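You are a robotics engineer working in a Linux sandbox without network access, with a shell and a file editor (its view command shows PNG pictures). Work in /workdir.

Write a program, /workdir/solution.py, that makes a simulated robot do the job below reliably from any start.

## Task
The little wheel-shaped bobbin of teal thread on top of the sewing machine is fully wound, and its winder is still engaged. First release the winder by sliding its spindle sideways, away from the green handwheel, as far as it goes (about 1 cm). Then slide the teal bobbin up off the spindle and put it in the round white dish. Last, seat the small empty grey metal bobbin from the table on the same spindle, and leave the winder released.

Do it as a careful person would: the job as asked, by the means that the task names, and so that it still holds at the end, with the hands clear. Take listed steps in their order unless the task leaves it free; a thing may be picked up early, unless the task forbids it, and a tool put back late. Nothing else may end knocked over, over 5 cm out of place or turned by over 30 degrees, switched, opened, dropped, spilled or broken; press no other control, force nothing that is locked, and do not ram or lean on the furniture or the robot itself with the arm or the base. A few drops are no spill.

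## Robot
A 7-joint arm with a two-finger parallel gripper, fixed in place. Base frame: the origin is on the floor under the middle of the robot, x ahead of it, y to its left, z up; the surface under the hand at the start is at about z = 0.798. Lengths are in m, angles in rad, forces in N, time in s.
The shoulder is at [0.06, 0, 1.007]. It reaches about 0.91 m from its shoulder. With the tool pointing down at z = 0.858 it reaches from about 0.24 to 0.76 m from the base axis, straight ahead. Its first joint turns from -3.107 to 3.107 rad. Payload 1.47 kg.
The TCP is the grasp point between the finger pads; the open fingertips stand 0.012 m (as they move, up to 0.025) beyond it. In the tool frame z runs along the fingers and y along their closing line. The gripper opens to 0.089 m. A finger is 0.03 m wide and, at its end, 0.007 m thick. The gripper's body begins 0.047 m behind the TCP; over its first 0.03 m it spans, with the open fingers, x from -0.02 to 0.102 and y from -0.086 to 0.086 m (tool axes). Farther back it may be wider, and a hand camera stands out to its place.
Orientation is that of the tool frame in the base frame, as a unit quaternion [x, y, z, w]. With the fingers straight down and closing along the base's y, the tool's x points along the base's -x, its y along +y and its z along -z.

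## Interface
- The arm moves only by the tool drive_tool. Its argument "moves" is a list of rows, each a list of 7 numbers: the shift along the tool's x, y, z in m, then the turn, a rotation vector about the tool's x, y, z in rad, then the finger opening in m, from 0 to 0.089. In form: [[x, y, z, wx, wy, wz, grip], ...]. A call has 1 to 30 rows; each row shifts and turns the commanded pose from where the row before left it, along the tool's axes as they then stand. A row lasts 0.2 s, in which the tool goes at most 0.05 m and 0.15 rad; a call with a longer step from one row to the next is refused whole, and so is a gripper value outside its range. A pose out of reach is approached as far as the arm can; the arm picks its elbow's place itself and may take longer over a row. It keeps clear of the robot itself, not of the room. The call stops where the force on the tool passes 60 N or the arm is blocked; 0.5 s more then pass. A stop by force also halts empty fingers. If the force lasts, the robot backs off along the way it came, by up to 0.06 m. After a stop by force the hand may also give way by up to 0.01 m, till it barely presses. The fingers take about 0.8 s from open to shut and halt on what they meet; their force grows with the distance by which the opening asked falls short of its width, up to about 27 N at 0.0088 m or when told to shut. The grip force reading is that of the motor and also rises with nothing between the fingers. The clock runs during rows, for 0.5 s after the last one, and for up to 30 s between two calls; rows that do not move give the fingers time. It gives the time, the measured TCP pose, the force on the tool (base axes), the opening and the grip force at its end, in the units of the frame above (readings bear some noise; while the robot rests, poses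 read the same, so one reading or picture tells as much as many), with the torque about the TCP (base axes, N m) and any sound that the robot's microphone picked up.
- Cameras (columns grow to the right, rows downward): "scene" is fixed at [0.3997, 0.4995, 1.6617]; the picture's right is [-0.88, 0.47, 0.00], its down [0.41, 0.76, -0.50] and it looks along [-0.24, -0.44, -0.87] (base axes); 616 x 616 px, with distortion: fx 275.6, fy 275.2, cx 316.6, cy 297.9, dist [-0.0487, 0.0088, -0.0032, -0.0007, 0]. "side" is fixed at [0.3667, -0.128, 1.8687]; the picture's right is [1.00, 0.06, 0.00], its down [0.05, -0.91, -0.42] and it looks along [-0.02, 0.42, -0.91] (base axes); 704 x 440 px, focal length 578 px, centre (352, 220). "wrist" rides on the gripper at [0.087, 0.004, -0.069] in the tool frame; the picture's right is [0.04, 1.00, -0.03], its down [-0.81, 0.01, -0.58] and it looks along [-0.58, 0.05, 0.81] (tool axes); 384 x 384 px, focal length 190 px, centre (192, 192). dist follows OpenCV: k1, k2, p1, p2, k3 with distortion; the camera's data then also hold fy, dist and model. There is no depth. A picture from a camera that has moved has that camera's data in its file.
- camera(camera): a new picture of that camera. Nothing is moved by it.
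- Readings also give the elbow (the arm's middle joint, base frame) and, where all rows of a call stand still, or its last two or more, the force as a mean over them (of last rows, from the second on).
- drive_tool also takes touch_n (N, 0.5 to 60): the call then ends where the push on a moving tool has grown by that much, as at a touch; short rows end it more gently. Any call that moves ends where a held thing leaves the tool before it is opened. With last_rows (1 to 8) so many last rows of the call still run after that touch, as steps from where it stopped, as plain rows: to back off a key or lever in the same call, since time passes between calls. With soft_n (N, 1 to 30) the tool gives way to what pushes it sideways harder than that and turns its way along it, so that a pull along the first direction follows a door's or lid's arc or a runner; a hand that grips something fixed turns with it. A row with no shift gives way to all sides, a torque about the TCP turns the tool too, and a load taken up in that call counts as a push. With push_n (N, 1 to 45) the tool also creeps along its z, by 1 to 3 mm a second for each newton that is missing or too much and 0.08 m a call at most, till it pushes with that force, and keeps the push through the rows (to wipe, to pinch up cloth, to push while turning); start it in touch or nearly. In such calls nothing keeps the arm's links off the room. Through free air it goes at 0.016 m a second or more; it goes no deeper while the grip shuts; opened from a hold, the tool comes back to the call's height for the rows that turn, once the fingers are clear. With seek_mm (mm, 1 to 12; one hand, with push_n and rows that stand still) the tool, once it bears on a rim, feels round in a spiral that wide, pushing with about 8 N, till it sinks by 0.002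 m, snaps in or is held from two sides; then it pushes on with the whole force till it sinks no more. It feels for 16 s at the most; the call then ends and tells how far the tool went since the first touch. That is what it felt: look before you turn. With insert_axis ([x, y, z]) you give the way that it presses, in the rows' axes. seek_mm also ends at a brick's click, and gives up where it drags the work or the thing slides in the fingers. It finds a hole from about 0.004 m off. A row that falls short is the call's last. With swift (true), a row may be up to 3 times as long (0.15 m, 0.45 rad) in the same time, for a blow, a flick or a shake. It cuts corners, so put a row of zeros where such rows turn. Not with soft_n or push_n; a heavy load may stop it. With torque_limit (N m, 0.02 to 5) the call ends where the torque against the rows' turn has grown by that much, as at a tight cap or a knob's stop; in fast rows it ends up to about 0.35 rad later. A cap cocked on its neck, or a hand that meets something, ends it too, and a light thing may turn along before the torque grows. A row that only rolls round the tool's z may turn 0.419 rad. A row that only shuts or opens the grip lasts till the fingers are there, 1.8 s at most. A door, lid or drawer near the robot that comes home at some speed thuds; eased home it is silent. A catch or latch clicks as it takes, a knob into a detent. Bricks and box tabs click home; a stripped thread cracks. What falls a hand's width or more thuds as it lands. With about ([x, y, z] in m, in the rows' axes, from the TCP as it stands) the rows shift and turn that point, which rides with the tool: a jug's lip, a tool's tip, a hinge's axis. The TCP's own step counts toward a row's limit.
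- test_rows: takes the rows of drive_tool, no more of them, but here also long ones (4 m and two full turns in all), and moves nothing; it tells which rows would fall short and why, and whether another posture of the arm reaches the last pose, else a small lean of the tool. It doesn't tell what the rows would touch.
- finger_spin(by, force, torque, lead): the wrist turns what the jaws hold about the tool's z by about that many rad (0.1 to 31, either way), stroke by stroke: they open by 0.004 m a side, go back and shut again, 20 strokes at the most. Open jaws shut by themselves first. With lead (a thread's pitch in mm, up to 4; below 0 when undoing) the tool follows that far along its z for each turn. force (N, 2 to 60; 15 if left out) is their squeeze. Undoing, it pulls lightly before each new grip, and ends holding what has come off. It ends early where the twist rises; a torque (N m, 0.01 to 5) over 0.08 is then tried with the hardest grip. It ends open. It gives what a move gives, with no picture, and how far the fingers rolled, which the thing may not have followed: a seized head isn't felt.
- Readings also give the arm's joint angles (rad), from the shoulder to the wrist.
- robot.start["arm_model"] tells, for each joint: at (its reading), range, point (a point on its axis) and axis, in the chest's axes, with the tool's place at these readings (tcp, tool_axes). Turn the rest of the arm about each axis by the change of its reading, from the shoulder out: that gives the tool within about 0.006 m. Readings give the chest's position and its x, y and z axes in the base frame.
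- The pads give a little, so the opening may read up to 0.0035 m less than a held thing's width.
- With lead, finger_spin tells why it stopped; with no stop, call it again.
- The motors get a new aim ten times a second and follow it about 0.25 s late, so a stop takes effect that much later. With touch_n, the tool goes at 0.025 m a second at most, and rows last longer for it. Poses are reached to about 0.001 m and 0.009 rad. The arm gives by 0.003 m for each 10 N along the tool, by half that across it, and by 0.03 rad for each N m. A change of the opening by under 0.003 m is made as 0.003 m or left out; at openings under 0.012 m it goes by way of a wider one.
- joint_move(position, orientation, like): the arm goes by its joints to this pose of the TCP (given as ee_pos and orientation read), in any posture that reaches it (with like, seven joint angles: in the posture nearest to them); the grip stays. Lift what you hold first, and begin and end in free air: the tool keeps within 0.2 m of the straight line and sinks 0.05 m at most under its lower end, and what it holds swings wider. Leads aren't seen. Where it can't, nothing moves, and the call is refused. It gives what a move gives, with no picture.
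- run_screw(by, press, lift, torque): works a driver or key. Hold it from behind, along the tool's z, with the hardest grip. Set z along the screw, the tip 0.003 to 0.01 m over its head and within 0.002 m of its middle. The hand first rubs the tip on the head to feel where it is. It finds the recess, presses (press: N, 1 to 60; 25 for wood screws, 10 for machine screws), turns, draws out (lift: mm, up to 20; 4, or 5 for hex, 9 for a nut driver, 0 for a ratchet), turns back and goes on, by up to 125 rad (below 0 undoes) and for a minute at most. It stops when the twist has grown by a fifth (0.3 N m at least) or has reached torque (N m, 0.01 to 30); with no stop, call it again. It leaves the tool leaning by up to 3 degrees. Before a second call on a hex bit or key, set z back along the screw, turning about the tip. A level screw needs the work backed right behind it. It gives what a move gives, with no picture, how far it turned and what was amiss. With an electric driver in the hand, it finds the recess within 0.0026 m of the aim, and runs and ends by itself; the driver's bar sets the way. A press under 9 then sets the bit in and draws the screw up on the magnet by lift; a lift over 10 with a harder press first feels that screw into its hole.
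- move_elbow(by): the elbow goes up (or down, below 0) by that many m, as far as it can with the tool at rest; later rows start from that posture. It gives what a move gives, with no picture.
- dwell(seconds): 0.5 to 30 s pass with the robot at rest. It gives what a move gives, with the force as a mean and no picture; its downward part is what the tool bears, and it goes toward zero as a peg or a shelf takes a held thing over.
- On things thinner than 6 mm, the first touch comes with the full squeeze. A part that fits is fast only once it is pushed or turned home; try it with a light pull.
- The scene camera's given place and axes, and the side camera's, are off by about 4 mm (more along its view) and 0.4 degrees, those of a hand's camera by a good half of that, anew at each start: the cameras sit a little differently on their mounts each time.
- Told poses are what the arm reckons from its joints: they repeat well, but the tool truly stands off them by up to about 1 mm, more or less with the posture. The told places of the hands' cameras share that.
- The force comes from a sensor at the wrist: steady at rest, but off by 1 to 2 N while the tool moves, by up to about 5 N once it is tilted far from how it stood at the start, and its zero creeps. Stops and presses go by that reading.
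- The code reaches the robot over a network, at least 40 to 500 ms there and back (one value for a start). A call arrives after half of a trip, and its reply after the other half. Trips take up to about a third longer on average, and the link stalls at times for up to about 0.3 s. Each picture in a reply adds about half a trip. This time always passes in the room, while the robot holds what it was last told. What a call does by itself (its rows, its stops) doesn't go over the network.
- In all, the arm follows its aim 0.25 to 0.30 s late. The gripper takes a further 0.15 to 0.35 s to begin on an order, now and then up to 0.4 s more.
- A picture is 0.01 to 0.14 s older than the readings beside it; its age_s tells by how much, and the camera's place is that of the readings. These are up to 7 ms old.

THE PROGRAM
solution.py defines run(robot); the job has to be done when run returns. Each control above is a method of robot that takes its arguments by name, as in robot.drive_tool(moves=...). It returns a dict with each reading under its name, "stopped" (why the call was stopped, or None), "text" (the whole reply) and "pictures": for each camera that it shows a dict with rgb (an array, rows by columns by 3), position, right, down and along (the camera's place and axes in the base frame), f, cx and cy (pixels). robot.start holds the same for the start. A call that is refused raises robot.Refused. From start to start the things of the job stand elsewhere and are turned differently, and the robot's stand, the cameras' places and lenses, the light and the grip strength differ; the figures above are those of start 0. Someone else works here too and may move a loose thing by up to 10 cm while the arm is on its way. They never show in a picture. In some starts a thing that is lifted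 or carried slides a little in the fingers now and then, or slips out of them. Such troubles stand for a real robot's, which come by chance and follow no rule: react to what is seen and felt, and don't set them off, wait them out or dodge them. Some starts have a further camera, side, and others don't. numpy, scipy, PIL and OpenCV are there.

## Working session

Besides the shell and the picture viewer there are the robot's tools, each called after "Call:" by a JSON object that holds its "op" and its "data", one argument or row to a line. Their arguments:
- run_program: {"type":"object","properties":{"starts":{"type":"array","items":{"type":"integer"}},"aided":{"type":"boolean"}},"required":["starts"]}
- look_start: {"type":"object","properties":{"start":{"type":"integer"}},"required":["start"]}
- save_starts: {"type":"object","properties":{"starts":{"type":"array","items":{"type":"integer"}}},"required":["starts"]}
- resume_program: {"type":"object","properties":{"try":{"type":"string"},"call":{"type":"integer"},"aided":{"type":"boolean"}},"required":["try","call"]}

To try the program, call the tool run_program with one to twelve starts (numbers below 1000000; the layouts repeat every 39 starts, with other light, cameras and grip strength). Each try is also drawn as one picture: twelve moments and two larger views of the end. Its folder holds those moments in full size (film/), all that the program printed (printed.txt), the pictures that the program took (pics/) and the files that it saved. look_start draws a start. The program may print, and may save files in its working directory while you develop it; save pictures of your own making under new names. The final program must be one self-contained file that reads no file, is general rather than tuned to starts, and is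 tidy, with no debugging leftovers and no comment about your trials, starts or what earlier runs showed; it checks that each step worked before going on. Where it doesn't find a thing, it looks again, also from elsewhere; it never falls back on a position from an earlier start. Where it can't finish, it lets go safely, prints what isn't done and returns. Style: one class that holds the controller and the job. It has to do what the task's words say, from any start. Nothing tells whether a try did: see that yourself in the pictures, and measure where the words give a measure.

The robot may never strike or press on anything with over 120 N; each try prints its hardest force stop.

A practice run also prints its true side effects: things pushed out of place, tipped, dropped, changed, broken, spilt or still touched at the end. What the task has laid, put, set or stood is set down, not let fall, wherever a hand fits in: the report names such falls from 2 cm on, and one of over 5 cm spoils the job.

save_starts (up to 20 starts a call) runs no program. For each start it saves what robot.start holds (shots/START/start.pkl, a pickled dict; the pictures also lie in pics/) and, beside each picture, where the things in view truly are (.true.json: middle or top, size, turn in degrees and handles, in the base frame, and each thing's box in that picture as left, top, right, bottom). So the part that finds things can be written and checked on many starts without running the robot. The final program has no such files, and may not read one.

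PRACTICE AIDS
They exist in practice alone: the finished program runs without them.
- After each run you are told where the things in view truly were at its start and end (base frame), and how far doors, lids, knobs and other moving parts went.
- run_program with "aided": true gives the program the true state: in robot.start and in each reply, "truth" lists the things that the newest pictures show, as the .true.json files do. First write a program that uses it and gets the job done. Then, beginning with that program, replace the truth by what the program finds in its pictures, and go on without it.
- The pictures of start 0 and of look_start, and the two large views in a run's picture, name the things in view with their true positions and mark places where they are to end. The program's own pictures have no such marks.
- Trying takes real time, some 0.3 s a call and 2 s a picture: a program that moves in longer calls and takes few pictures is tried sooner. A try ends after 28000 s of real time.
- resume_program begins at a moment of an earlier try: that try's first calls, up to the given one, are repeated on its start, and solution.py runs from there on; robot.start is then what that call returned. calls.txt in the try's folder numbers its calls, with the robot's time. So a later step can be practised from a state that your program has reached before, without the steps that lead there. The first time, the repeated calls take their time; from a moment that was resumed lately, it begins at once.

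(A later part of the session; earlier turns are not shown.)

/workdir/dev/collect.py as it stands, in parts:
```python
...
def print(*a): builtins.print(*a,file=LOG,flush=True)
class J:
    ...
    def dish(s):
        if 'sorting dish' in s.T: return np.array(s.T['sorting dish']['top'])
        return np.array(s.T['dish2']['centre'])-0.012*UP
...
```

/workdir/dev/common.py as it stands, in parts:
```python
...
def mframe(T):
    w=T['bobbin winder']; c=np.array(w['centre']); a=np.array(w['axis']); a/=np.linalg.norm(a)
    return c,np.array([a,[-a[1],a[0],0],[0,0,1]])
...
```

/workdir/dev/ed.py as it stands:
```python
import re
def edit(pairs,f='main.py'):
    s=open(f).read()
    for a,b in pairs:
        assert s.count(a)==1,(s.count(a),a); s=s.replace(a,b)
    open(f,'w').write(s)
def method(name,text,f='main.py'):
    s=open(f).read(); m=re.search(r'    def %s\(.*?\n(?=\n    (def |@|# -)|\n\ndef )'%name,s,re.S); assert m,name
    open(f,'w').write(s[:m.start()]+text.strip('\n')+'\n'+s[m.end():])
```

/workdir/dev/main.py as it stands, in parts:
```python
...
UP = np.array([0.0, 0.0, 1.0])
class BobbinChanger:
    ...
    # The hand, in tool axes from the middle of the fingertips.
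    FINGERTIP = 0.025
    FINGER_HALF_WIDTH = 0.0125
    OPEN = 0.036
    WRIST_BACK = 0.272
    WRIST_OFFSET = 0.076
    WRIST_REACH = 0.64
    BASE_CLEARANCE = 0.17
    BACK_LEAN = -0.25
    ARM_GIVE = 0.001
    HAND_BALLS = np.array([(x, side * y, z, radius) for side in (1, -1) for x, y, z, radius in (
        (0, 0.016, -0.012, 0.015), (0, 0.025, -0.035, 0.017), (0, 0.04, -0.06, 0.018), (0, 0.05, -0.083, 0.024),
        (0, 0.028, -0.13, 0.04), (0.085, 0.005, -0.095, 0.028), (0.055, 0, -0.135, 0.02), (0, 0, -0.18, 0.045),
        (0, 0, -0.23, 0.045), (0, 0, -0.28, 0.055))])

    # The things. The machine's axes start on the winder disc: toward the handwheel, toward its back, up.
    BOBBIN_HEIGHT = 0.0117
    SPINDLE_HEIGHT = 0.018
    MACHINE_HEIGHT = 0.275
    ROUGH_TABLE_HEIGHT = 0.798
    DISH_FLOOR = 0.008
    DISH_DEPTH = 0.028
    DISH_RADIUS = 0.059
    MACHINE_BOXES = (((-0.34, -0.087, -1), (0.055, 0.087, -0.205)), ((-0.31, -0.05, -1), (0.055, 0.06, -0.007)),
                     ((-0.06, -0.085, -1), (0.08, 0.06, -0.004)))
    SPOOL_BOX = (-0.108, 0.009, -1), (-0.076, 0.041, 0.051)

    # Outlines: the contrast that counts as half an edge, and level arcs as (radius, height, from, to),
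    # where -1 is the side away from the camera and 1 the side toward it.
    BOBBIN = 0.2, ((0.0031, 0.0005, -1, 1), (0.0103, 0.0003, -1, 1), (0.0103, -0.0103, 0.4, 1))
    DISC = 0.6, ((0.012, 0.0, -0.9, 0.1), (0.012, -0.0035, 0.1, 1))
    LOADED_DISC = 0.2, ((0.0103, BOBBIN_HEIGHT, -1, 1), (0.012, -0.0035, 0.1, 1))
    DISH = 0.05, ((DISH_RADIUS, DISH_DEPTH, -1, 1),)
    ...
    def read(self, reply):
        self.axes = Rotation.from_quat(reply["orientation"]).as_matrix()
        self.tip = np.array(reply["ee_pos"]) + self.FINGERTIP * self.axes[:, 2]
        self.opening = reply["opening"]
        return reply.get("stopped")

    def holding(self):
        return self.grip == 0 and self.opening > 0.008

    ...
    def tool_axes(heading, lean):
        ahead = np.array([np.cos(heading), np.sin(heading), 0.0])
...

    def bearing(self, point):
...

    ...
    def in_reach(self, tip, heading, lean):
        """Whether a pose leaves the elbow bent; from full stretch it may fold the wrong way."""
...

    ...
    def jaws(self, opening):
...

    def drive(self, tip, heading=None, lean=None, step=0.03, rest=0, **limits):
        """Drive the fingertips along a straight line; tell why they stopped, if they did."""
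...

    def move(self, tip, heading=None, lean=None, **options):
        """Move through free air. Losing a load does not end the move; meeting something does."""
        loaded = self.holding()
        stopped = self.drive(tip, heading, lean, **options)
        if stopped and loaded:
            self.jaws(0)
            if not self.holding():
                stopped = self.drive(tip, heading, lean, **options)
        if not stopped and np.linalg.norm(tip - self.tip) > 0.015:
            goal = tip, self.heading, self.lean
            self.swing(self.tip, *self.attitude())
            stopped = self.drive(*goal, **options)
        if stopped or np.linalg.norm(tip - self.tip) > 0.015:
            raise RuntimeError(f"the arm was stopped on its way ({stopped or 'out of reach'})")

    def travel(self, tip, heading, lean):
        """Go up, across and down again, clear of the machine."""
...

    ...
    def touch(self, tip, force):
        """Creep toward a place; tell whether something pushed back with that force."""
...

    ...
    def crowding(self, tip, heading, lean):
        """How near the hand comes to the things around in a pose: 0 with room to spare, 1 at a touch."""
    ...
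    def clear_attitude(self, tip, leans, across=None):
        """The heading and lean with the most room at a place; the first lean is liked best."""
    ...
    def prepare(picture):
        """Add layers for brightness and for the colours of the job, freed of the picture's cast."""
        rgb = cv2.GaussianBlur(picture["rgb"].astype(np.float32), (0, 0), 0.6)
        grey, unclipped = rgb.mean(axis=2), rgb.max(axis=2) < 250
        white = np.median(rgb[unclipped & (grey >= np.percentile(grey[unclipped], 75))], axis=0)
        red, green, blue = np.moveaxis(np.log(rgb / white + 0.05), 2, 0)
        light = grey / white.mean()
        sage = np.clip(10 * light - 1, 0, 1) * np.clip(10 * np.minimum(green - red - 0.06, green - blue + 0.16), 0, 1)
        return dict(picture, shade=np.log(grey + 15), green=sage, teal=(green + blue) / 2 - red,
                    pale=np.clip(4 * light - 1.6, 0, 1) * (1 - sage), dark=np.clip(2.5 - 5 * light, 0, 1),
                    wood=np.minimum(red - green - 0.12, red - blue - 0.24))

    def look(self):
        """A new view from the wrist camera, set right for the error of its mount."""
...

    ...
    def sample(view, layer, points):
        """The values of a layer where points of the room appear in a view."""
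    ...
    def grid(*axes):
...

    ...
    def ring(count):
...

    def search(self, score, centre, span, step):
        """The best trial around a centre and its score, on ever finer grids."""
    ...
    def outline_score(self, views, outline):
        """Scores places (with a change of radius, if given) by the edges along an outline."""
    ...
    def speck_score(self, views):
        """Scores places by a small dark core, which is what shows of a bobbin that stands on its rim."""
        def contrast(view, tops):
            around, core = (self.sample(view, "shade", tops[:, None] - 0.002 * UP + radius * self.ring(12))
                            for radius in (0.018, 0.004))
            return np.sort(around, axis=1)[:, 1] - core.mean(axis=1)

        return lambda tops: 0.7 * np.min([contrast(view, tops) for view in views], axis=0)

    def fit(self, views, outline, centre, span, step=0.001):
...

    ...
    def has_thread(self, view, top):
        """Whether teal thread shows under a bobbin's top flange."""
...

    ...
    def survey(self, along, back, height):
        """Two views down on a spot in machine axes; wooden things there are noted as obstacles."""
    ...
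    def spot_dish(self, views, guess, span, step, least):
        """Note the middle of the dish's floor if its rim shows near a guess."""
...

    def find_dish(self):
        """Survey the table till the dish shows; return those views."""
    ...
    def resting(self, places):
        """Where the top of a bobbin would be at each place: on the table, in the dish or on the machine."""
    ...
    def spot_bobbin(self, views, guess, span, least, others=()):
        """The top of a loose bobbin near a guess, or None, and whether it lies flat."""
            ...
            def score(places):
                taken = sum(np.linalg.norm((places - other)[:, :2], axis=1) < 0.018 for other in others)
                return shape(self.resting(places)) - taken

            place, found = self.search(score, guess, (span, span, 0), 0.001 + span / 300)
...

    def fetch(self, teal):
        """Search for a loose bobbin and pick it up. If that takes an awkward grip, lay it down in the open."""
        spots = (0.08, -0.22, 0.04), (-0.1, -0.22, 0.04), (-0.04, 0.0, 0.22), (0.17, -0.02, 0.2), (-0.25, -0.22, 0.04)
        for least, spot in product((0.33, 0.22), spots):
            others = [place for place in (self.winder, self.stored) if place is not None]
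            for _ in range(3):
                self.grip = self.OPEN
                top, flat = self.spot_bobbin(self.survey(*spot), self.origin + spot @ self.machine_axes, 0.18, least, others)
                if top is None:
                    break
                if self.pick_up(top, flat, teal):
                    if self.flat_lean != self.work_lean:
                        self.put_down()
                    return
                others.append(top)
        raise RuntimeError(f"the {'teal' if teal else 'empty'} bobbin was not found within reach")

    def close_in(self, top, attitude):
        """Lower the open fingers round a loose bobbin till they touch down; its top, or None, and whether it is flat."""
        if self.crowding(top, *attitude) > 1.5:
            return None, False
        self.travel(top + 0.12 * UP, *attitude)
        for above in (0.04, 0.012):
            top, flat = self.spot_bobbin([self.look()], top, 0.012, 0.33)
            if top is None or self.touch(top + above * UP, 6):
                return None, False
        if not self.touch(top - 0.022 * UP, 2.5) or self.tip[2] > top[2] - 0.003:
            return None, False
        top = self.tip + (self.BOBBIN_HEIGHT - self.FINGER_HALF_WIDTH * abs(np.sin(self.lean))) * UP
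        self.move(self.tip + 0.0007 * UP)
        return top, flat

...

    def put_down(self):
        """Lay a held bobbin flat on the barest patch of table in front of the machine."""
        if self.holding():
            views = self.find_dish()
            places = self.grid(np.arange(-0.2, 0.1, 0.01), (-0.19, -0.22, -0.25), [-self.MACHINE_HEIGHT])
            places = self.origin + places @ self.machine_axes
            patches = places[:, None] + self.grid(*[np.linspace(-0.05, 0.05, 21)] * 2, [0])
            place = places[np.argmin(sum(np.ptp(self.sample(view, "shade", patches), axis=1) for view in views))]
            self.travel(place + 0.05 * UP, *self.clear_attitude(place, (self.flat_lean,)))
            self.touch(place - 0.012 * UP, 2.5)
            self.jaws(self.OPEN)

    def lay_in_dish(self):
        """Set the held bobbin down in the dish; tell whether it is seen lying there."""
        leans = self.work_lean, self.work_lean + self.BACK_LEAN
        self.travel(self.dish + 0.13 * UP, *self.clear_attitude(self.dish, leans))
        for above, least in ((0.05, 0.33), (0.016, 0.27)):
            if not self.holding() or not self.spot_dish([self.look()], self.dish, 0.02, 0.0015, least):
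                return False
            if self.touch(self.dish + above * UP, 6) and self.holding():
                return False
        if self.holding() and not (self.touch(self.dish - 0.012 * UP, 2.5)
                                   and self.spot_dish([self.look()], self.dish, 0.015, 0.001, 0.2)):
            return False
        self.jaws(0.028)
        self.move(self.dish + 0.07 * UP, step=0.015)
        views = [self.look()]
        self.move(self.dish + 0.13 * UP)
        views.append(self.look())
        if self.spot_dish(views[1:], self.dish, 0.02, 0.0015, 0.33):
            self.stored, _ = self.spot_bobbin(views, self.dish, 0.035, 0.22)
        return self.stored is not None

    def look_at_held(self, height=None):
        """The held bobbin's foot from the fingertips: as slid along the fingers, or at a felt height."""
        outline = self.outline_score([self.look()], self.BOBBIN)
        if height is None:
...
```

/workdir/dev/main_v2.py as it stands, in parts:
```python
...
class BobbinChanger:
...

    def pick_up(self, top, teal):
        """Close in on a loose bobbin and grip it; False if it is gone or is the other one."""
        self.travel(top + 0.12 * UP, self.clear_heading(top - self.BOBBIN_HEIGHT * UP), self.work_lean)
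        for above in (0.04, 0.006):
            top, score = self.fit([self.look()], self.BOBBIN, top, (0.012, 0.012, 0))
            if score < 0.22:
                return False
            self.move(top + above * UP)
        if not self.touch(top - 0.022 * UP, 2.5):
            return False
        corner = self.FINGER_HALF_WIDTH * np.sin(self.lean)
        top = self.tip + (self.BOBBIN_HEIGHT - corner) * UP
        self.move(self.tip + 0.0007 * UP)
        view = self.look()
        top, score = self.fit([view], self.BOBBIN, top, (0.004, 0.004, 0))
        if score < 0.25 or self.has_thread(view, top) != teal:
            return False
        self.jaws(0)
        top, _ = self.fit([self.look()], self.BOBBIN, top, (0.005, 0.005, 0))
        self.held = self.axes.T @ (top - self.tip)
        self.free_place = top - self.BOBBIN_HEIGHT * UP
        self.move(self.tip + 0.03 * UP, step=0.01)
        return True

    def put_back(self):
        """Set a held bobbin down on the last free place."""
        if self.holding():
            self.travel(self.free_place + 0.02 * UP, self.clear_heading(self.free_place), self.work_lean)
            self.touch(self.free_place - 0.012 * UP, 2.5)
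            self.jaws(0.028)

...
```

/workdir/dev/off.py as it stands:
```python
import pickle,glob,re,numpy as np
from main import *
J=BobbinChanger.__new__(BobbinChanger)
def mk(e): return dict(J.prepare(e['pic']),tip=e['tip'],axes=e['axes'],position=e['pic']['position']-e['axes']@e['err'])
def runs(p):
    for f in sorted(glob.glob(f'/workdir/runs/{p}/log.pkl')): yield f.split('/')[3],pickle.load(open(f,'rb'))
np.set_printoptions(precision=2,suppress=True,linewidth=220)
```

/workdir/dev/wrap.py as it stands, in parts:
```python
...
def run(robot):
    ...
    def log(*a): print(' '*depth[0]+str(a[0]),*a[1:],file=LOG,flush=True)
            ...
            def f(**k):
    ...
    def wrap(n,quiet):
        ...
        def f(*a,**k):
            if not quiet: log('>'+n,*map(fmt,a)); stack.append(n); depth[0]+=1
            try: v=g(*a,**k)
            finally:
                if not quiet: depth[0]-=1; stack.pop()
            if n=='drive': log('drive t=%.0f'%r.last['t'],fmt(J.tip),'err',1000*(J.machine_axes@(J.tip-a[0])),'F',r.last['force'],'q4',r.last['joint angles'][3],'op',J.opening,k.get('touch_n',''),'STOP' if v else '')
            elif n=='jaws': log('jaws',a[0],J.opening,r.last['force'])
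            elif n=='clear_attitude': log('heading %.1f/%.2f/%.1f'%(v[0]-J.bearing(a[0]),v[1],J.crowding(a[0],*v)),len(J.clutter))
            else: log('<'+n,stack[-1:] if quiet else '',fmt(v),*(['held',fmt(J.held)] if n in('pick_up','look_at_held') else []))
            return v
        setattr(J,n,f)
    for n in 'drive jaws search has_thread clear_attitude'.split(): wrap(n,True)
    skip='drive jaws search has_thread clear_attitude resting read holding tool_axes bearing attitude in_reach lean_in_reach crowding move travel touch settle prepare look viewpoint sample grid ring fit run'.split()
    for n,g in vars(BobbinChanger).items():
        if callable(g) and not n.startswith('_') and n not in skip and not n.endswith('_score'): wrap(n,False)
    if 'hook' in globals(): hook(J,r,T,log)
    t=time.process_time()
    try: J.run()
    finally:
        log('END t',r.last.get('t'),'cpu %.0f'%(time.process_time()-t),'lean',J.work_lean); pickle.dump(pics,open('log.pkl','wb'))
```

View /workdir/dev/a.png

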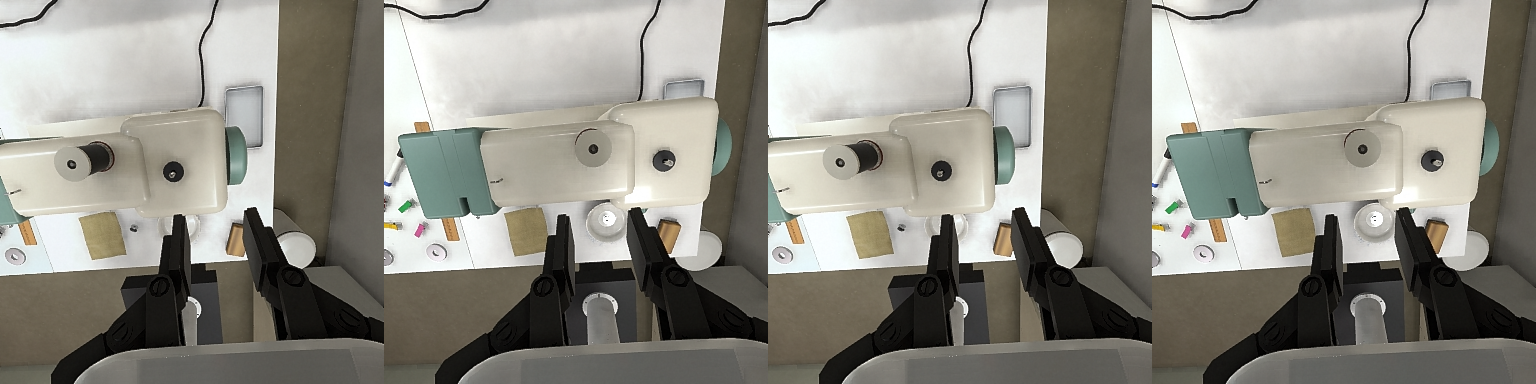

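```bash
cd /workdir/dev && cat > e3.py <<'EOF'
from ed import *
edit([
("    BACK_LEAN = -0.25\n","    BACK_LEAN = -0.3\n"),
("((-0.31, -0.05, -1), (0.055, 0.06, -0.007))","((-0.31, -0.05, -1), (0.055, 0.087, -0.007))"),
("(0.08, 0.06, -0.004)","(0.08, 0.087, -0.004)"),
("shade=np.log(grey + 15), green=sage,","shade=np.log(grey + 15), red=red, green=sage,"),
('self.sample(view, "shade", tops[:, None] - 0.002','self.sample(view, "red", tops[:, None] - 0.002'),
("by a small dark core, which is what shows of a bobbin that stands on its rim","by a small dark or teal core, which is what shows of a bobbin standing on its rims"),
("                return shape(self.resting(places)) - taken\n",
 "                behind = (places - self.origin) @ self.machine_axes[1] > 0.08\n                return shape(self.resting(places)) - taken - behind\n"),
('''            if not self.holding():
                self.fetch(teal=True)
            elif self.lay_in_dish():
                return
''','''            if not self.holding():
                self.fetch(teal=True)
                continue
            self.lay_in_dish()
            if not self.holding() and self.seen_in_dish():
                return
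'''),
])
method('move','''
    def move(self, tip, heading=None, lean=None, **options):
        """Move through free air. Losing a load does not end the move; meeting something does."""
        loaded = self.holding()
        stopped = self.drive(tip, heading, lean, **options)
        if stopped and loaded:
            self.jaws(0)
            if not self.holding():
                stopped = self.drive(tip, heading, lean, **options)
        if stopped or np.linalg.norm(tip - self.tip) > 0.02:
            raise RuntimeError(f"the arm was stopped on its way ({stopped or 'it fell short'})")
''')
method('close_in','''
    def close_in(self, top, flat):
        """Lower the open fingers to just over a loose bobbin; its top, or None, and whether it lies flat."""
        leans = (self.work_lean, self.BACK_LEAN) if flat else (self.BACK_LEAN,)
        attitude = self.clear_attitude(top - self.BOBBIN_HEIGHT * UP, leans)
        if self.crowding(top, *attitude) > 1.2:
            return None, flat
        self.travel(top + 0.12 * UP, *attitude)
        for above in (0.04, 0.014):
            views = [self.look()]
            found, score = self.fit(views, self.BOBBIN, top, (0.012, 0.012, 0))
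            if score > (0.25 if flat else 0.42):
                top, flat = found, True
            elif flat or self.search(self.speck_score(views), top, (0.004, 0.004, 0), 0.001)[1] < 0.25:
                return None, flat
            if self.touch(top + above * UP, 6):
                return None, flat
        return top, flat

    def straddle(self, top):
        """Touch down with a finger on each side of a bobbin; its top by the height felt, or None."""
        if not self.touch(top - 0.022 * UP, 2.5) or self.tip[2] > top[2] - 0.003:
            return None
        top = self.tip + (self.BOBBIN_HEIGHT - self.FINGER_HALF_WIDTH * abs(self.axes[2, 0])) * UP
        self.move(self.tip + 0.0007 * UP)
        return top
''')
method('pick_up','''
    def pick_up(self, top, teal):
        """Grip and lift a bobbin that lies flat under the fingers; False if it is gone or is the other one."""
        top = self.straddle(top)
        if top is None:
            return False
        view = self.look()
        top, score = self.fit([view], self.BOBBIN, top, (0.004, 0.004, 0))
        if score < 0.25 or self.has_thread(view, top) != teal:
            return False
        self.jaws(0)
        top, _ = self.fit([self.look()], self.BOBBIN, top, (0.005, 0.005, 0))
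        self.held = self.axes.T @ (top - self.tip)
        self.flat_lean = self.lean
        self.move(self.tip + 0.03 * UP, step=0.01)
        return True

    def pick_up_standing(self, top):
        """Grip a standing bobbin across its rims, so that a lean of the hand lays it flat."""
        for _ in range(2):
            if self.straddle(top) is None:
                break
            self.jaws(0)
            if 0.018 < self.opening < 0.026:
                self.flat_lean = self.attitude()[1] + 0.95
                return True
            self.jaws(self.OPEN)
            self.travel(top + 0.06 * UP, *self.clear_attitude(top, (self.lean,), across=self.heading))
        return False
''')
method('fetch','''
    def fetch(self, teal):
        """Search for a loose bobbin and pick it up. If that takes an awkward grip, lay it down in the open."""
        spots = (0.08, -0.22, 0.04), (-0.1, -0.22, 0.04), (-0.04, 0.0, 0.22), (0.17, -0.02, 0.2), (-0.2, -0.22, 0.04)
        for least, spot in product((0.33, 0.22), spots):
            others = [place for place in (self.winder, self.stored) if place is not None]
            for _ in range(3):
                self.grip = self.OPEN
                views = self.survey(*spot)
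                seen, flat = self.spot_bobbin(views, self.origin + spot @ self.machine_axes, 0.18, least, others)
                if seen is None:
                    break
                top, flat = self.close_in(seen, flat)
                if top is not None and (self.pick_up(top, teal) if flat else self.pick_up_standing(top)):
                    if self.flat_lean != self.work_lean:
                        self.put_down()
                    return
                others.append(seen)
        raise RuntimeError(f"the {'teal' if teal else 'empty'} bobbin was not found within reach")
''')
method('lay_in_dish','''
    def lay_in_dish(self):
        """Set the held bobbin down in the dish, unless that has been moved or the bobbin is lost on the way."""
        leans = self.work_lean, self.work_lean + self.BACK_LEAN
        self.travel(self.dish + 0.13 * UP, *self.clear_attitude(self.dish, leans))
        for above, least in ((0.05, 0.33), (0.016, 0.27)):
            if not (self.holding() and self.spot_dish([self.look()], self.dish, 0.02, 0.0015, least)):
                return
            if self.touch(self.dish + above * UP, 6):
                return
        if self.holding() and self.touch(self.dish - 0.012 * UP, 2.5):
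            if self.spot_dish([self.look()], self.dish, 0.015, 0.001, 0.2):
                self.jaws(0.028)

    def seen_in_dish(self):
        """Rise over the dish and look for the bobbin in it."""
        self.grip, views = 0.028, []
        for above in (0.07, 0.13):
            self.move(self.dish + above * UP, step=0.015)
            views.append(self.look())
        if self.spot_dish(views[1:], self.dish, 0.02, 0.0015, 0.33):
            self.stored, _ = self.spot_bobbin(views, self.dish, 0.035, 0.27)
        return self.stored is not None
''')
EOF
python3 e3.py && python3 -m py_compile main.py && cat > t13.py <<'EOF'
from off import *
import common,sys
R={}
for n,L in list(runs('01[489]*'))+list(runs('020*')):
    c,M=common.mframe(L[1]['T']); i=0; seen=set(); J.origin=c; J.machine_axes=M
    while i<len(L)-1:
        T=L[i+1]['T']
        if 'sorting dish' in T: J.dish=np.array(T['sorting dish']['top'])
        if L[i]['tag']=='lay_in_dish'==L[i+1]['tag'] and min(L[i]['tip'][2],L[i+1]['tip'][2])>J.dish[2]+0.04:
            V=[mk(L[i]),mk(L[i+1])]
            R.setdefault('+dish' if L[i]['opening']>0.025 else 'nodish',[]).append([J.search(lambda P:f(J.resting(P)),J.dish,(0.035,0.035,0),0.0011)[1] for f in (J.outline_score(V,J.BOBBIN),J.speck_score(V))])
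        if L[i]['tag']!='survey': i+=1; continue
        V=[mk(L[i]),mk(L[i+1])]; i+=2
        mid=(V[0]['position']+V[1]['position'])/2-0.04*M[1]; spot=tuple(np.round(M@(mid-c)/0.1)[:2].astype(int).tolist())
        if 'empty bobbin' not in T or 'sorting dish' not in T: continue
        key=(spot,tuple(T['empty bobbin']['centre']),tuple(T['bobbin']['centre']))
        if key in seen or L[i-1]['opening']<0.03: continue
        seen.add(key); f=J.speck_score(V)
        def sc(P,ex): return f(J.resting(P))-sum(np.linalg.norm((P-o)[:,:2],axis=1)<0.02 for o in ex)-((P-c)@M[1]>0.08)
        ex=[np.array(T[k]['centre']) for k in('bobbin','empty bobbin','bobbin winder')]
        for k in('bobbin','empty bobbin'):
            e=T[k]
            if np.abs(e['centre']-mid)[:2].max()<0.18 and spot[1]<-1 and e['tilt']==90:
                p,s=J.search(lambda P:sc(P,[]),np.array(e['centre']),(0.01,0.01,0),0.0016)
                R.setdefault('+'+k,[]).append((s,1000*np.linalg.norm((p-e['centre'])[:2])))
        p,s=J.search(lambda P:sc(P,ex),mid,(0.18,0.18,0),0.0016); p=J.resting(p[None])
        R.setdefault(spot,[]).append((s,*(M@(p[0]-c))))
for k,v in R.items():
    v=np.array(v); v=v[np.argsort(v[:,0])]; print(k,len(v),(v[:4] if k[0]=='+' else v[-3:]).round(2).tolist(),v.max(0))
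EOF
python3 t13.py
```

```text
nodish 20 [[0.11999999731779099, 0.019999999552965164], [0.11999999731779099, 0.03999999910593033], [0.14000000059604645, 0.009999999776482582]] [0.14 0.07]
+dish 20 [[0.3700000047683716, 0.14000000059604645], [0.4099999964237213, 0.1599999964237213], [0.4099999964237213, 0.11999999731779099], [0.41999998688697815, 0.11999999731779099]] [0.64 0.37]
(1, -2) 44 [[0.24, -0.07, -0.24, -0.26], [0.25, 0.15, -0.23, -0.26], [0.26, 0.15, -0.23, -0.26]] [ 0.26  0.26 -0.12 -0.26]
(-1, -2) 9 [[0.32, 0.1, -0.26, -0.26], [0.36, 0.07, -0.28, -0.26], [0.37, 0.06, -0.29, -0.26]] [ 0.37  0.14 -0.16 -0.26]
(0, 0) 5 [[0.43, -0.09, 0.02, 0.0], [0.49, -0.09, 0.02, 0.0], [0.58, -0.09, 0.02, 0.0]] [ 0.58 -0.09  0.02  0.  ]
(2, 0) 3 [[0.12, 0.16, 0.0, -0.26], [0.18, 0.16, 0.0, -0.26], [0.22, 0.04, -0.06, 0.01]] [0.22 0.16 0.   0.01]
(-3, -2) 3 [[0.12, -0.27, -0.07, -0.19], [0.21, -0.27, -0.06, -0.19], [0.37, -0.25, -0.06, -0.19]] [ 0.37 -0.25 -0.06 -0.19]
+empty bobbin 6 [[0.22, 1.64], [0.37, 1.68], [0.56, 2.23], [0.62, 2.01]] [0.64 2.23]
+bobbin 2 [[0.37, 7.56], [0.51, 1.04]] [0.51 7.56]
```

```bash
cd /workdir/dev && python3 - <<'EOF'
from ed import *
edit([("self.dish, 0.035, 0.27)","self.dish, 0.035, 0.22)")])
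EOF
cat > hook_drop.py <<'EOF'


def hook(J,r,T,log):
    """Misplace each bobbin once, on purpose, to exercise the recovery."""
    rng=np.random.default_rng(int(1e6*abs(r.start['pictures']['wrist']['position'][0])))
    lay,thread,done=J.lay_in_dish,J.thread_on_spindle,set()
    def report(what,name):
        J.travel(J.dish+0.13*UP,J.bearing(J.dish),0.1); J.look()
        e=T[name]; print(what,name,np.round(1000*J.machine_axes@(e['centre']-J.origin)),'tilt',e['tilt']); log('HOOK done'); J.jaws(0)
    def stand(name):
        J.put_down(); top,_=J.close_in(J.resting(J.tip[None])[0],False); J.pick_up_standing(top); J.flat_lean+=0.35; J.put_down(); J.move(J.tip+0.05*UP); J.look(); report('stood',name)
    def wall(name):
        p=J.origin+[rng.uniform(-0.02,0.05),rng.uniform(-0.12,-0.11),-0.275]@J.machine_axes
        J.travel(p+0.03*UP,*J.clear_attitude(p,(-0.3,))); J.touch(p-0.012*UP,2.5); J.jaws(0.03); J.look(); report('wall',name)
    acts=[stand,wall][::rng.choice([1,-1])]
    def lay2():
        if 't' in done: return lay()
        done.add('t'); acts[0]('bobbin')
    def thread2():
        if 'e' in done: return thread()
        done.add('e'); acts[1]('empty bobbin')
    J.lay_in_dish,J.thread_on_spindle=lay2,thread2
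EOF
cat main.py wrap.py hook_drop.py > ../solution.py
```

```text
(no output)
```

Call:
{"op": "run_program", "data": {
  "starts": [57,44,46,41],
  "aided": true
}}

```text
start 57: the program ran to its end; ended at 593 s after 290 calls; force stops 0; side effects: none; picture: runs/021_start57/film.png
truly, at the start (base frame, m): bobbin winder middle [0.513, 0.41, 1.075], slid to 0.012 (shut 0.0, open 0.012); bobbin middle [0.513, 0.41, 1.088], turned -39.0 degrees; sorting dish top [0.277, 0.273, 0.808], turned 58.0 degrees; empty bobbin middle [0.453, 0.237, 0.806], turned 73.0 degrees; bobbin winder spindle top [0.513, 0.41, 1.075], turned -39.0 degrees
truly, at the end (base frame, m): bobbin winder middle [0.503, 0.417, 1.075], slid to 0.0 (shut 0.0, open 0.012); bobbin middle [0.277, 0.273, 0.814], turned -63.0 degrees; sorting dish top [0.277, 0.274, 0.808], turned 58.0 degrees; empty bobbin middle [0.504, 0.417, 1.081], turned 108.0 degrees; bobbin winder spindle top [0.503, 0.417, 1.075], turned -39.0 degrees; stitch length dial middle [0.461, 0.362, 1.008], turned to -30.0 degrees (shut -90.0, open 90.0); spool of thread middle [0.457, 0.487, 1.102], turned -39.0 degrees; handwheel middle [0.565, 0.371, 1.015], turned to -0.0 degrees (shut 0.0, open 360.0); take-up lever middle [0.294, 0.535, 1.056], slid to 0.0001 (shut 0.0, open 0.05); sewing machine power key middle [0.487, 0.345, 0.922], slid to -0.0 (shut 0.0, open 0.003); sew key middle [0.439, 0.384, 0.922], slid to -0.0 (shut 0.0, open 0.003); sewing machine middle [0.402, 0.499, 0.964], turned -39.0 degrees
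truly, parts that move: bobbin winder slides from 0 (shut) to 12 (open) mm: 12 at the start, -0 to 12 on the way, 0 at the end; stitch length dial turns from -90 (shut) to 90 (open) degrees: -30 at the start, -30 to -30 on the way, -30 at the end; take-up lever slides from 0 (shut) to 50 (open) mm: 0.1 at the start, 0.1 to 0.1 on the way, 0.1 at the end; handwheel turns from 0 (shut) to 360 (open) degrees: -0 at the start, -0 to -0 on the way, -0 at the end; sew key slides from 0 (shut) to 3 (open) mm: -0 at the start, -0 to -0 on the way, -0 at the end; reverse key slides from 0 (shut) to 3 (open) mm: -0 at the start, -0 to -0 on the way, -0 at the end; sewing machine power key slides from 0 (shut) to 3 (open) mm: -0 at the start, -0 to -0 on the way, -0 at the end; bobbin cover slides from 0 (shut) to 38 (open) mm: 0 at the start, 0 to 0 on the way, 0 at the end
stood bobbin [  31. -250. -264.] tilt 90
wall empty bobbin [  45. -112. -269.] tilt 0

start 44: the program ran to its end; ended at 912 s after 467 calls; force stops 0; side effects: none; picture: runs/021_start44/film.png
truly, at the start (base frame, m): bobbin winder middle [0.627, -0.095, 1.077], slid to 0.012 (shut 0.0, open 0.012); bobbin middle [0.627, -0.095, 1.09], turned -91.0 degrees; sorting dish top [0.433, -0.041, 0.809], turned 59.0 degrees; empty bobbin middle [0.458, -0.199, 0.808], turned -98.0 degrees; bobbin winder spindle top [0.627, -0.095, 1.077], turned -91.0 degrees; stitch length dial middle [0.558, -0.084, 1.01], turned to -30.0 degrees (shut -90.0, open 90.0); handwheel middle [0.629, -0.16, 1.017], turned to -0.0 degrees (shut 0.0, open 360.0)
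truly, at the end (base frame, m): bobbin winder middle [0.628, -0.083, 1.077], slid to 0.0 (shut 0.0, open 0.012); bobbin middle [0.434, -0.04, 0.815], turned -55.0 degrees; sorting dish top [0.434, -0.041, 0.809], turned 59.0 degrees; empty bobbin middle [0.517, -0.054, 0.808], turned 118.0 degrees; bobbin winder spindle top [0.628, -0.083, 1.077], turned -91.0 degrees; stitch length dial middle [0.558, -0.084, 1.01], turned to -30.0 degrees (shut -90.0, open 90.0); spool of thread middle [0.654, -0.003, 1.104], turned -91.0 degrees; handwheel middle [0.629, -0.16, 1.017], turned to 0.0 degrees (shut 0.0, open 360.0); sewing machine power key middle [0.561, -0.115, 0.924], slid to -0.0 (shut 0.0, open 0.003); sew key middle [0.562, -0.053, 0.924], slid to -0.0 (shut 0.0, open 0.003); sewing machine middle [0.63, 0.047, 0.965], turned -91.0 degrees
truly, parts that move: bobbin winder slides from 0 (shut) to 12 (open) mm: 12 at the start, -0 to 12 on the way, 0 at the end; stitch length dial turns from -90 (shut) to 90 (open) degrees: -30 at the start, -30 to -30 on the way, -30 at the end; handwheel turns from 0 (shut) to 360 (open) degrees: -0 at the start, -0 to -0 on the way, 0 at the end; sew key slides from 0 (shut) to 3 (open) mm: -0 at the start, -0 to -0 on the way, -0 at the end; reverse key slides from 0 (shut) to 3 (open) mm: -0 at the start, -0 to -0 on the way, -0 at the end; presser foot lever turns from 0 (shut) to 50 (open) degrees: -0 at the start, -0 to -0 on the way, -0 at the end; sewing machine power key slides from 0 (shut) to 3 (open) mm: -0 at the start, -0 to -0 on the way, -0 at the end; presser foot slides from 0 (shut) to 13 (open) mm: -0 at the start, -0 to -0 on the way, -0 at the end
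stood bobbin [-162. -259. -263.] tilt 90
wall empty bobbin [  36. -118. -268.] tilt 0
Stopped: the empty bobbin was not found within reach. Not done: seat the empty bobbin on the released winder.

start 46: the program ran to its end; ended at 674 s after 315 calls; force stops 0; side effects: none; picture: runs/021_start46/film.png
truly, at the start (base frame, m): bobbin winder middle [0.453, 0.377, 1.076], slid to 0.012 (shut 0.0, open 0.012); bobbin middle [0.453, 0.377, 1.089], turned -46.0 degrees; sorting dish top [0.222, 0.313, 0.808], turned 134.0 degrees; empty bobbin middle [0.415, 0.161, 0.807], turned 17.0 degrees; bobbin winder spindle top [0.453, 0.377, 1.076], turned -46.0 degrees; spool of thread middle [0.407, 0.46, 1.103], turned -46.0 degrees; stitch length dial middle [0.396, 0.335, 1.009], turned to -30.0 degrees (shut -90.0, open 90.0)
truly, at the end (base frame, m): bobbin winder middle [0.445, 0.385, 1.076], slid to 0.0 (shut 0.0, open 0.012); bobbin middle [0.223, 0.315, 0.814], turned 146.0 degrees; sorting dish top [0.222, 0.313, 0.808], turned 134.0 degrees; empty bobbin middle [0.445, 0.386, 1.082], turned 25.0 degrees; bobbin winder spindle top [0.445, 0.385, 1.076], turned -46.0 degrees; stitch length dial middle [0.396, 0.335, 1.009], turned to -30.0 degrees (shut -90.0, open 90.0); spool of thread middle [0.407, 0.46, 1.103], turned -46.0 degrees; handwheel middle [0.501, 0.332, 1.016], turned to 0.0 degrees (shut 0.0, open 360.0); reverse key middle [0.398, 0.338, 0.923], slid to -0.0 (shut 0.0, open 0.003); sewing machine power key middle [0.42, 0.315, 0.923], slid to -0.0 (shut 0.0, open 0.003); sew key middle [0.377, 0.36, 0.923], slid to -0.0 (shut 0.0, open 0.003); sewing machine middle [0.354, 0.478, 0.964], turned -46.0 degrees
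truly, parts that move: bobbin winder slides from 0 (shut) to 12 (open) mm: 12 at the start, -0 to 12 on the way, 0 at the end; stitch length dial turns from -90 (shut) to 90 (open) degrees: -30 at the start, -30 to -30 on the way, -30 at the end; handwheel turns from 0 (shut) to 360 (open) degrees: -0 at the start, -0 to -0 on the way, 0 at the end; sew key slides from 0 (shut) to 3 (open) mm: -0 at the start, -0 to -0 on the way, -0 at the end; reverse key slides from 0 (shut) to 3 (open) mm: -0 at the start, -0 to -0 on the way, -0 at the end; sewing machine power key slides from 0 (shut) to 3 (open) mm: -0 at the start, -0 to -0 on the way, -0 at the end; bobbin cover slides from 0 (shut) to 38 (open) mm: 0 at the start, 0 to 0 on the way, 0 at the end; presser foot lever turns from 0 (shut) to 50 (open) degrees: -0 at the start, -0 to -0 on the way, -0 at the end
stood bobbin [  23. -196. -264.] tilt 90
wall empty bobbin [ -11. -119. -269.] tilt 0

start 41: the program ran to its end; ended at 509 s after 269 calls; force stops 0; side effects: none; picture: runs/021_start41/film.png
truly, at the start (base frame, m): bobbin winder middle [0.53, 0.37, 1.07], slid to 0.012 (shut 0.0, open 0.012); bobbin middle [0.53, 0.37, 1.083], turned -46.0 degrees; sorting dish top [0.283, 0.3, 0.802], turned 32.0 degrees; empty bobbin middle [0.416, 0.202, 0.801], turned 178.0 degrees; bobbin winder spindle top [0.53, 0.37, 1.07], turned -46.0 degrees; stitch length dial middle [0.473, 0.329, 1.003], turned to -30.0 degrees (shut -90.0, open 90.0); spool of thread middle [0.485, 0.454, 1.097], turned -46.0 degrees; handwheel middle [0.578, 0.325, 1.01], turned to -0.0 degrees (shut 0.0, open 360.0); take-up lever middle [0.33, 0.523, 1.051], slid to 0.0001 (shut 0.0, open 0.05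); reverse key middle [0.475, 0.333, 0.917], slid to -0.0 (shut 0.0, open 0.003); sew key middle [0.454, 0.354, 0.917], slid to -0.0 (shut 0.0, open 0.003); sewing machine power key middle [0.497, 0.309, 0.917], slid to -0.0 (shut 0.0, open 0.003); sewing machine middle [0.433, 0.473, 0.958], turned -46.0 degrees
truly, at the end (base frame, m): bobbin winder middle [0.522, 0.379, 1.07], slid to 0.0 (shut 0.0, open 0.012); bobbin middle [0.403, 0.222, 0.805], turned -169.0 degrees; sorting dish top [0.283, 0.3, 0.802], turned 32.0 degrees; empty bobbin middle [0.416, 0.202, 0.801], turned 178.0 degrees; bobbin winder spindle top [0.522, 0.379, 1.07], turned -46.0 degrees; stitch length dial middle [0.473, 0.329, 1.003], turned to -30.0 degrees (shut -90.0, open 90.0); spool of thread middle [0.485, 0.454, 1.097], turned -46.0 degrees; handwheel middle [0.578, 0.325, 1.01], turned to -0.0 degrees (shut 0.0, open 360.0); take-up lever middle [0.33, 0.523, 1.051], slid to 0.0001 (shut 0.0, open 0.05); sewing machine power key middle [0.497, 0.309, 0.917], slid to -0.0 (shut 0.0, open 0.003); sew key middle [0.454, 0.354, 0.917], slid to -0.0 (shut 0.0, open 0.003); sewing machine middle [0.433, 0.473, 0.958], turned -46.0 degrees
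truly, parts that move: bobbin winder slides from 0 (shut) to 12 (open) mm: 12 at the start, -0 to 12 on the way, 0 at the end; stitch length dial turns from -90 (shut) to 90 (open) degrees: -30 at the start, -30 to -30 on the way, -30 at the end; handwheel turns from 0 (shut) to 360 (open) degrees: -0 at the start, -0 to -0 on the way, -0 at the end; take-up lever slides from 0 (shut) to 50 (open) mm: 0.1 at the start, 0.1 to 0.1 on the way, 0.1 at the end; reverse key slides from 0 (shut) to 3 (open) mm: -0 at the start, -0 to -0 on the way, -0 at the end; sew key slides from 0 (shut) to 3 (open) mm: -0 at the start, -0 to -0 on the way, -0 at the end; sewing machine power key slides from 0 (shut) to 3 (open) mm: -0 at the start, -0 to -0 on the way, -0 at the end; bobbin cover slides from 0 (shut) to 38 (open) mm: 0 at the start, 0 to 0 on the way, 0 at the end
wall bobbin [   1. -116. -269.] tilt 0
Stopped: the teal bobbin was not found within reach. Not done: put the teal bobbin in the dish; seat the empty bobbin on the released winder.
```

```bash
cd /workdir/runs && echo == 44; awk '/HOOK done/{n++} n>=2' 021_start44/log.txt | grep -E "heading|SCORE|STOP|jaws|>survey|TEXT" | head -14 | cut -c1-120;  echo == 41; awk '/HOOK done/{n++} n>=1' 021_start41/log.txt | grep -E "heading|SCORE|STOP|jaws|>survey|TEXT|has_thread|>pick|>put" | head -42 | cut -c1-120
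```

```text
== 44
 jaws 0 0.0 [0.2, 0.0, -0.3]
  >survey 0.08 -0.22 0.04
   <search ['spot_bobbin'] m[  35.  -116.6   38.7] SCORE 0.52
   heading -2.7/-0.30/0.5 172
   <search ['close_in'] m[  34.6 -116.2 -264.6] SCORE 0.51
   <search ['close_in'] m[  34.3 -115.4 -264.6] SCORE 0.47
    drive t=725 m[  35.6 -114.4 -270.6] err [ 1.3  0.9 16. ] F [-0.4, 0.3, -0.2] q4 2.475 op 0.0359 2.5 STOP
   <search ['pick_up'] m[  36.4 -117.  -262.6] SCORE 0.02
  >survey 0.08 -0.22 0.04
   <search ['spot_bobbin'] m[ -39.3 -110.2   38.7] SCORE 0.45
   heading -2.7/-0.30/3.1 172
  >survey 0.08 -0.22 0.04
   <search ['spot_bobbin'] m[  94.2 -320.    38.7] SCORE 0.16
   <search ['spot_bobbin'] m[ 108.3 -209.7   38.7] SCORE 0.11
== 41
 jaws 0 0.0 [-0.2, 0.0, -0.1]
   <search ['spot_dish'] m[-121.3 -224.4 -266.9    2.3] SCORE 0.57
   <search ['spot_bobbin'] m[-119.  -176.1 -266.9] SCORE 0.07
   <search ['spot_bobbin'] m[-169.  -223.2 -266.9] SCORE 0.03
  >survey -0.05 -0.22 0.16
   <search ['spot_dish'] m[-118.8 -224.7 -266.9    1. ] SCORE 0.60
  >survey 0.08 -0.22 0.04
   <search ['spot_bobbin'] m[  -3.9 -114.1   40.1] SCORE 0.44
   heading -2.7/-0.30/0.3 161
   <search ['close_in'] m[  -2.9 -116.9 -263.2] SCORE 0.44
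   <search ['close_in'] m[  -3.3 -116.4 -263.2] SCORE 0.53
  >pick_up m[  -3.3 -116.4 -263.2] True
    drive t=132 m[  -3.1 -116.1 -270.6] err [ 0.2  0.3 14.6] F [0.0, 0.0, 0.2] q4 2.445 op 0.0361 2.5 STOP
   <search ['pick_up'] m[  -3.3 -116.1 -262.6] SCORE 0.45
   <has_thread ['pick_up'] True
   jaws 0 0.0205 [-0.2, -0.1, -0.1]
   <search ['pick_up'] m[  -3.6 -116.5 -262.6] SCORE 0.46
  >put_down
    >survey -0.05 -0.22 0.16
     <search ['spot_dish'] m[-120.2 -224.7 -266.9    1. ] SCORE 0.58
   heading -0.9/-0.30/0.0 166
   drive t=160 m[  33.  -189.8 -258. ] err [-1.3 -0.5 28.9] F [-0.1, -0.1, 0.1] q4 2.203 op 0.0205 2.5 STOP
   jaws 0.036 0.0353 [0.0, -0.2, -0.3]
  >survey -0.05 -0.22 0.16
   <search ['spot_dish'] m[-119.3 -225.2 -266.9    1.7] SCORE 0.61
  >survey 0.08 -0.22 0.04
   <search ['spot_bobbin'] m[  42.3 -198.    40.1] SCORE 0.39
   heading -0.5/0.05/0.0 157
   <search ['close_in'] m[  42.4 -197.8 -263.2] SCORE 0.41
   <search ['close_in'] m[  42.3 -198.1 -263.2] SCORE 0.50
  >pick_up m[  42.3 -198.1 -263.2] True
    drive t=200 m[  41.2 -198.  -254.6] err [-1.1  0.2 30.6] F [-0.2, -0.3, 0.1] q4 2.482 op 0.0353 2.5 STOP
  >survey 0.08 -0.22 0.04
   <search ['spot_bobbin'] m[  74.1 -321.    40.1] SCORE 0.17
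   <search ['spot_bobbin'] m[  17.4 -190.9   40.1] SCORE 0.45
   heading -1.0/-0.30/0.0 158
   <search ['close_in'] m[  23.5 -186.2 -263.2] SCORE 0.19
   <search ['close_in'] m[  19.4 -189.4 -263.2] SCORE 0.56
   <search ['close_in'] m[  14.7 -195.9 -263.2] SCORE 0.11
   <search ['close_in'] m[  17.  -189.  -263.2] SCORE 0.75
  >pick_up_standing m[  17.4 -190.9 -263.2]
    drive t=234 m[  17.1 -191.7 -259.5] err [-0.3 -0.9 25.7] F [0.0, -0.1, 0.3] q4 2.248 op 0.0357 2.5 STOP
```

```bash
cd /workdir/dev && cat > e4.py <<'EOF'
from ed import *
method('crowding','''
    def room(self, tip, heading, lean):
        """The gaps between the hand in a pose and each of the things around."""
        balls = tip + self.HAND_BALLS[:, :3] @ self.tool_axes(heading, lean).T
        local = (balls - self.origin) @ self.machine_axes.T
        gaps = [np.linalg.norm(local - np.clip(local, *box), axis=1) for box in (*self.MACHINE_BOXES, self.SPOOL_BOX)]
        gaps.append(np.linalg.norm((balls - self.shoulder)[:, :2], axis=1) - self.BASE_CLEARANCE)
        for tops in (self.dish + self.DISH_RADIUS * self.ring(48) + self.DISH_DEPTH * UP, self.clutter):
            apart = np.maximum(balls[:, None] - tops, [-np.inf, -np.inf, 0])
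            gaps.append(np.linalg.norm(apart, axis=2).min(axis=1, initial=1.0))
        return (gaps - self.HAND_BALLS[:, 3]).min(axis=1)
''')
method('clear_attitude','''
    def hover(self, place, above, leans, across=None):
        """Go over a place with the heading and lean that leave most room down there; False if none leaves enough."""
        def cost(attitude):
            heading, lean = attitude
            crowded = np.sum(np.maximum(1 - self.room(place + 0.005 * UP, heading, lean) / 0.02, 0) ** 2)
            far = not self.in_reach(np.r_[place[:2], self.origin[2] + 0.05], heading, lean)
            askew = 0 if across is None else np.cos(heading - across) ** 2
            return crowded + askew + 0.3 * far + 0.3 * (lean != leans[0]) + 0.02 * abs(heading - self.bearing(place))

        best = min(product(self.bearing(place) + np.linspace(-2.9, 2.9, 59), leans), key=cost)
        if self.room(place + 0.005 * UP, *best).min() < -0.003:
            return False
        self.travel(place + above * UP, *best)
        return True
''')
edit([('''        leans = (self.work_lean, self.BACK_LEAN) if flat else (self.BACK_LEAN,)
        attitude = self.clear_attitude(top - self.BOBBIN_HEIGHT * UP, leans)
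        if self.crowding(top, *attitude) > 1.2:
            return None, flat
        self.travel(top + 0.12 * UP, *attitude)
''','''        leans = (self.work_lean, -0.3, -0.15, 0.4) if flat else (-0.3, -0.15)
        if not self.hover(top - self.BOBBIN_HEIGHT * UP, 0.13, leans):
            return None, flat
'''),
("    BACK_LEAN = -0.3\n",""),
("(0.085, 0.005, -0.095, 0.028)","(0.087, 0.005, -0.099, 0.025)"),
('''        leans = self.work_lean, self.work_lean + self.BACK_LEAN
        self.travel(self.dish + 0.13 * UP, *self.clear_attitude(self.dish, leans))
''','''        if not self.hover(self.dish, 0.13, (self.work_lean, self.work_lean - 0.25)):
            raise RuntimeError("the hand has no room over the dish")
'''),
("(self.pick_up(top, teal) if flat else self.pick_up_standing(top))","self.pick_up(top, flat, teal)"),
])
s=open('main.py').read()
a=s.index('    def straddle'); b=s.index('    def put_down')
s=s[:a]+'''    def pick_up(self, top, flat, teal, retry=True):
        """Touch down round the bobbin under the fingers and lift it by its rims, unless it is gone or the other one."""
        if self.touch(top - 0.022 * UP, 2.5) and self.tip[2] < top[2] - 0.003:
            top = self.tip + (self.BOBBIN_HEIGHT - self.FINGER_HALF_WIDTH * abs(self.axes[2, 0])) * UP
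            self.move(self.tip + 0.0007 * UP)
            if flat:
                view = self.look()
                top, score = self.fit([view], self.BOBBIN, top, (0.004, 0.004, 0))
                if score < 0.25 or self.has_thread(view, top) != teal:
                    return False
            self.jaws(0)
            if 0.018 < self.opening < 0.026:
                top, _ = self.fit([self.look()], self.BOBBIN, top, (0.005, 0.005, 0))
                self.held = self.axes.T @ (top - self.tip)
                self.flat_lean = self.lean if flat else self.lean + self.TOPPLE
                self.move(self.tip + 0.03 * UP, step=0.01)
                return True
            self.jaws(self.OPEN)
        return (retry and self.hover(top - self.BOBBIN_HEIGHT * UP, 0.06, (self.lean,), across=self.heading)
                and self.pick_up(top, flat, teal, retry=False))

'''+s[b:]
open('main.py','w').write(s)
edit([("    SPINDLE_HEIGHT = 0.018\n","    TOPPLE = 0.95\n    SPINDLE_HEIGHT = 0.018\n")])
method('put_down','''
    def put_down(self):
        """Lay a held bobbin flat on the barest patch of table in front of the machine."""
        if not self.holding():
            return
        views = self.find_dish()
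        places = self.grid(np.arange(-0.2, 0.13, 0.01), np.arange(-0.28, -0.17, 0.02), [-self.MACHINE_HEIGHT])
        places = self.origin + places @ self.machine_axes
        patch = self.grid(np.linspace(-1, 1, 21), np.linspace(-1, 1, 21), [0])
        busy = sum(np.ptp(self.sample(view, "shade", places[:, None] + size * patch), axis=1) / size
                   for view in views for size in (0.02, 0.035, 0.05))
        for place in places[np.argsort(busy)]:
            if np.linalg.norm(place - self.dish) > 0.1 and self.hover(place, 0.05, (self.flat_lean,)):
                self.touch(place - 0.012 * UP, 2.5)
                self.jaws(self.OPEN)
                return
        raise RuntimeError("there is no room to lay the bobbin down")
''')
edit([("elif n=='clear_attitude': log('heading %.1f/%.2f/%.1f'%(v[0]-J.bearing(a[0]),v[1],J.crowding(a[0],*v)),len(J.clutter))","elif n=='hover': log('heading %.1f/%.2f/%.0f'%(J.heading-J.bearing(a[0]),J.lean,1000*J.room(a[0],J.heading,J.lean).min()) if v else 'heading NONE',len(J.clutter),r.last['joint angles'])"),
("has_thread clear_attitude'","has_thread hover'"),("has_thread clear_attitude resting","has_thread hover room resting")],'wrap.py')
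EOF
python3 e4.py && cat > t15.py <<'EOF'
from off import *
rng=np.random.default_rng(0); J.origin=np.array([0,0,1.073]); J.machine_axes=np.eye(3); J.clutter=np.zeros((0,3))
got=[]; J.travel=lambda p,h,l: got.append((h,l))
from collections import Counter
C=Counter(); bad=[]
for i in range(500):
    J.shoulder=np.array([rng.uniform(-0.15,0.1),rng.uniform(-0.6,-0.52),1.007]); J.work_lean=rng.choice([0,0,0.1,0.2])
    J.dish=J.origin+[rng.uniform(-0.15,0.05),rng.uniform(-0.27,-0.17),-0.267]
    p=J.origin+[rng.uniform(-0.12,0.16),rng.uniform(-0.33,-0.105),-0.275]
    if np.linalg.norm((p-J.dish)[:2])<0.078: continue
    ok=J.hover(p,0.1,(J.work_lean,-0.3,-0.15,0.4)); C[('work' if got[-1][1]==J.work_lean else got[-1][1]) if ok else 'none']+=1
    if not ok: bad.append(np.r_[p[:2],J.dish[:2],J.shoulder[:2]])
print(C,np.array(bad))
J.shoulder=np.array([-0.085,-0.57,1.007]);J.work_lean=0;J.dish=J.origin+[-0.049,-0.194,-0.267];p=J.origin+[-0.039,-0.110,-0.275]
print(J.hover(p,0.1,(0,-0.3,-0.15,0.4)),got[-1],1000*J.room(p+0.005*UP,*got[-1]))
EOF
python3 t15.py
```

```text
Counter({'work': 286, -0.3: 64, -0.15: 14, 0.4: 7}) []
False (np.float64(1.9191488814395794), np.float64(0.2)) [  2.55 -25.   -25.    33.89 187.86  -5.53 945.  ]
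```

```bash
cd /workdir/dev && sed -i 's/0.3 \* (lean != leans\[0\])/0.5 * (lean != leans[0])/' main.py && cat >> t15.py <<'EOF'
for l in (-0.3,-0.15,0,0.2):
    h=max(J.bearing(p)+np.linspace(-2.9,2.9,59),key=lambda h:J.room(p+0.005*UP,h,l).min()); print(l,round(h-J.bearing(p),2),1000*J.room(p+0.005*UP,h,l))
EOF
python3 t15.py
```

```text
Counter({'work': 293, -0.3: 62, -0.15: 10, 0.4: 6}) []
False (np.float64(1.9191488814395794), np.float64(0.2)) [  2.55 -25.   -25.    33.89 187.86  -5.53 945.  ]
-0.3 2.9 [  5.99  42.38   7.99 101.38 157.46  -3.15 945.  ]
-0.15 -2.9 [  7.51  35.27   0.27 102.7  168.72   1.3  945.  ]
0 -2.9 [ -0.66   7.36 -26.35  69.62 181.96   6.42 945.  ]
0.2 0.8 [-11.66 -18.38 -18.62  40.62 200.41 -10.92 945.  ]
```

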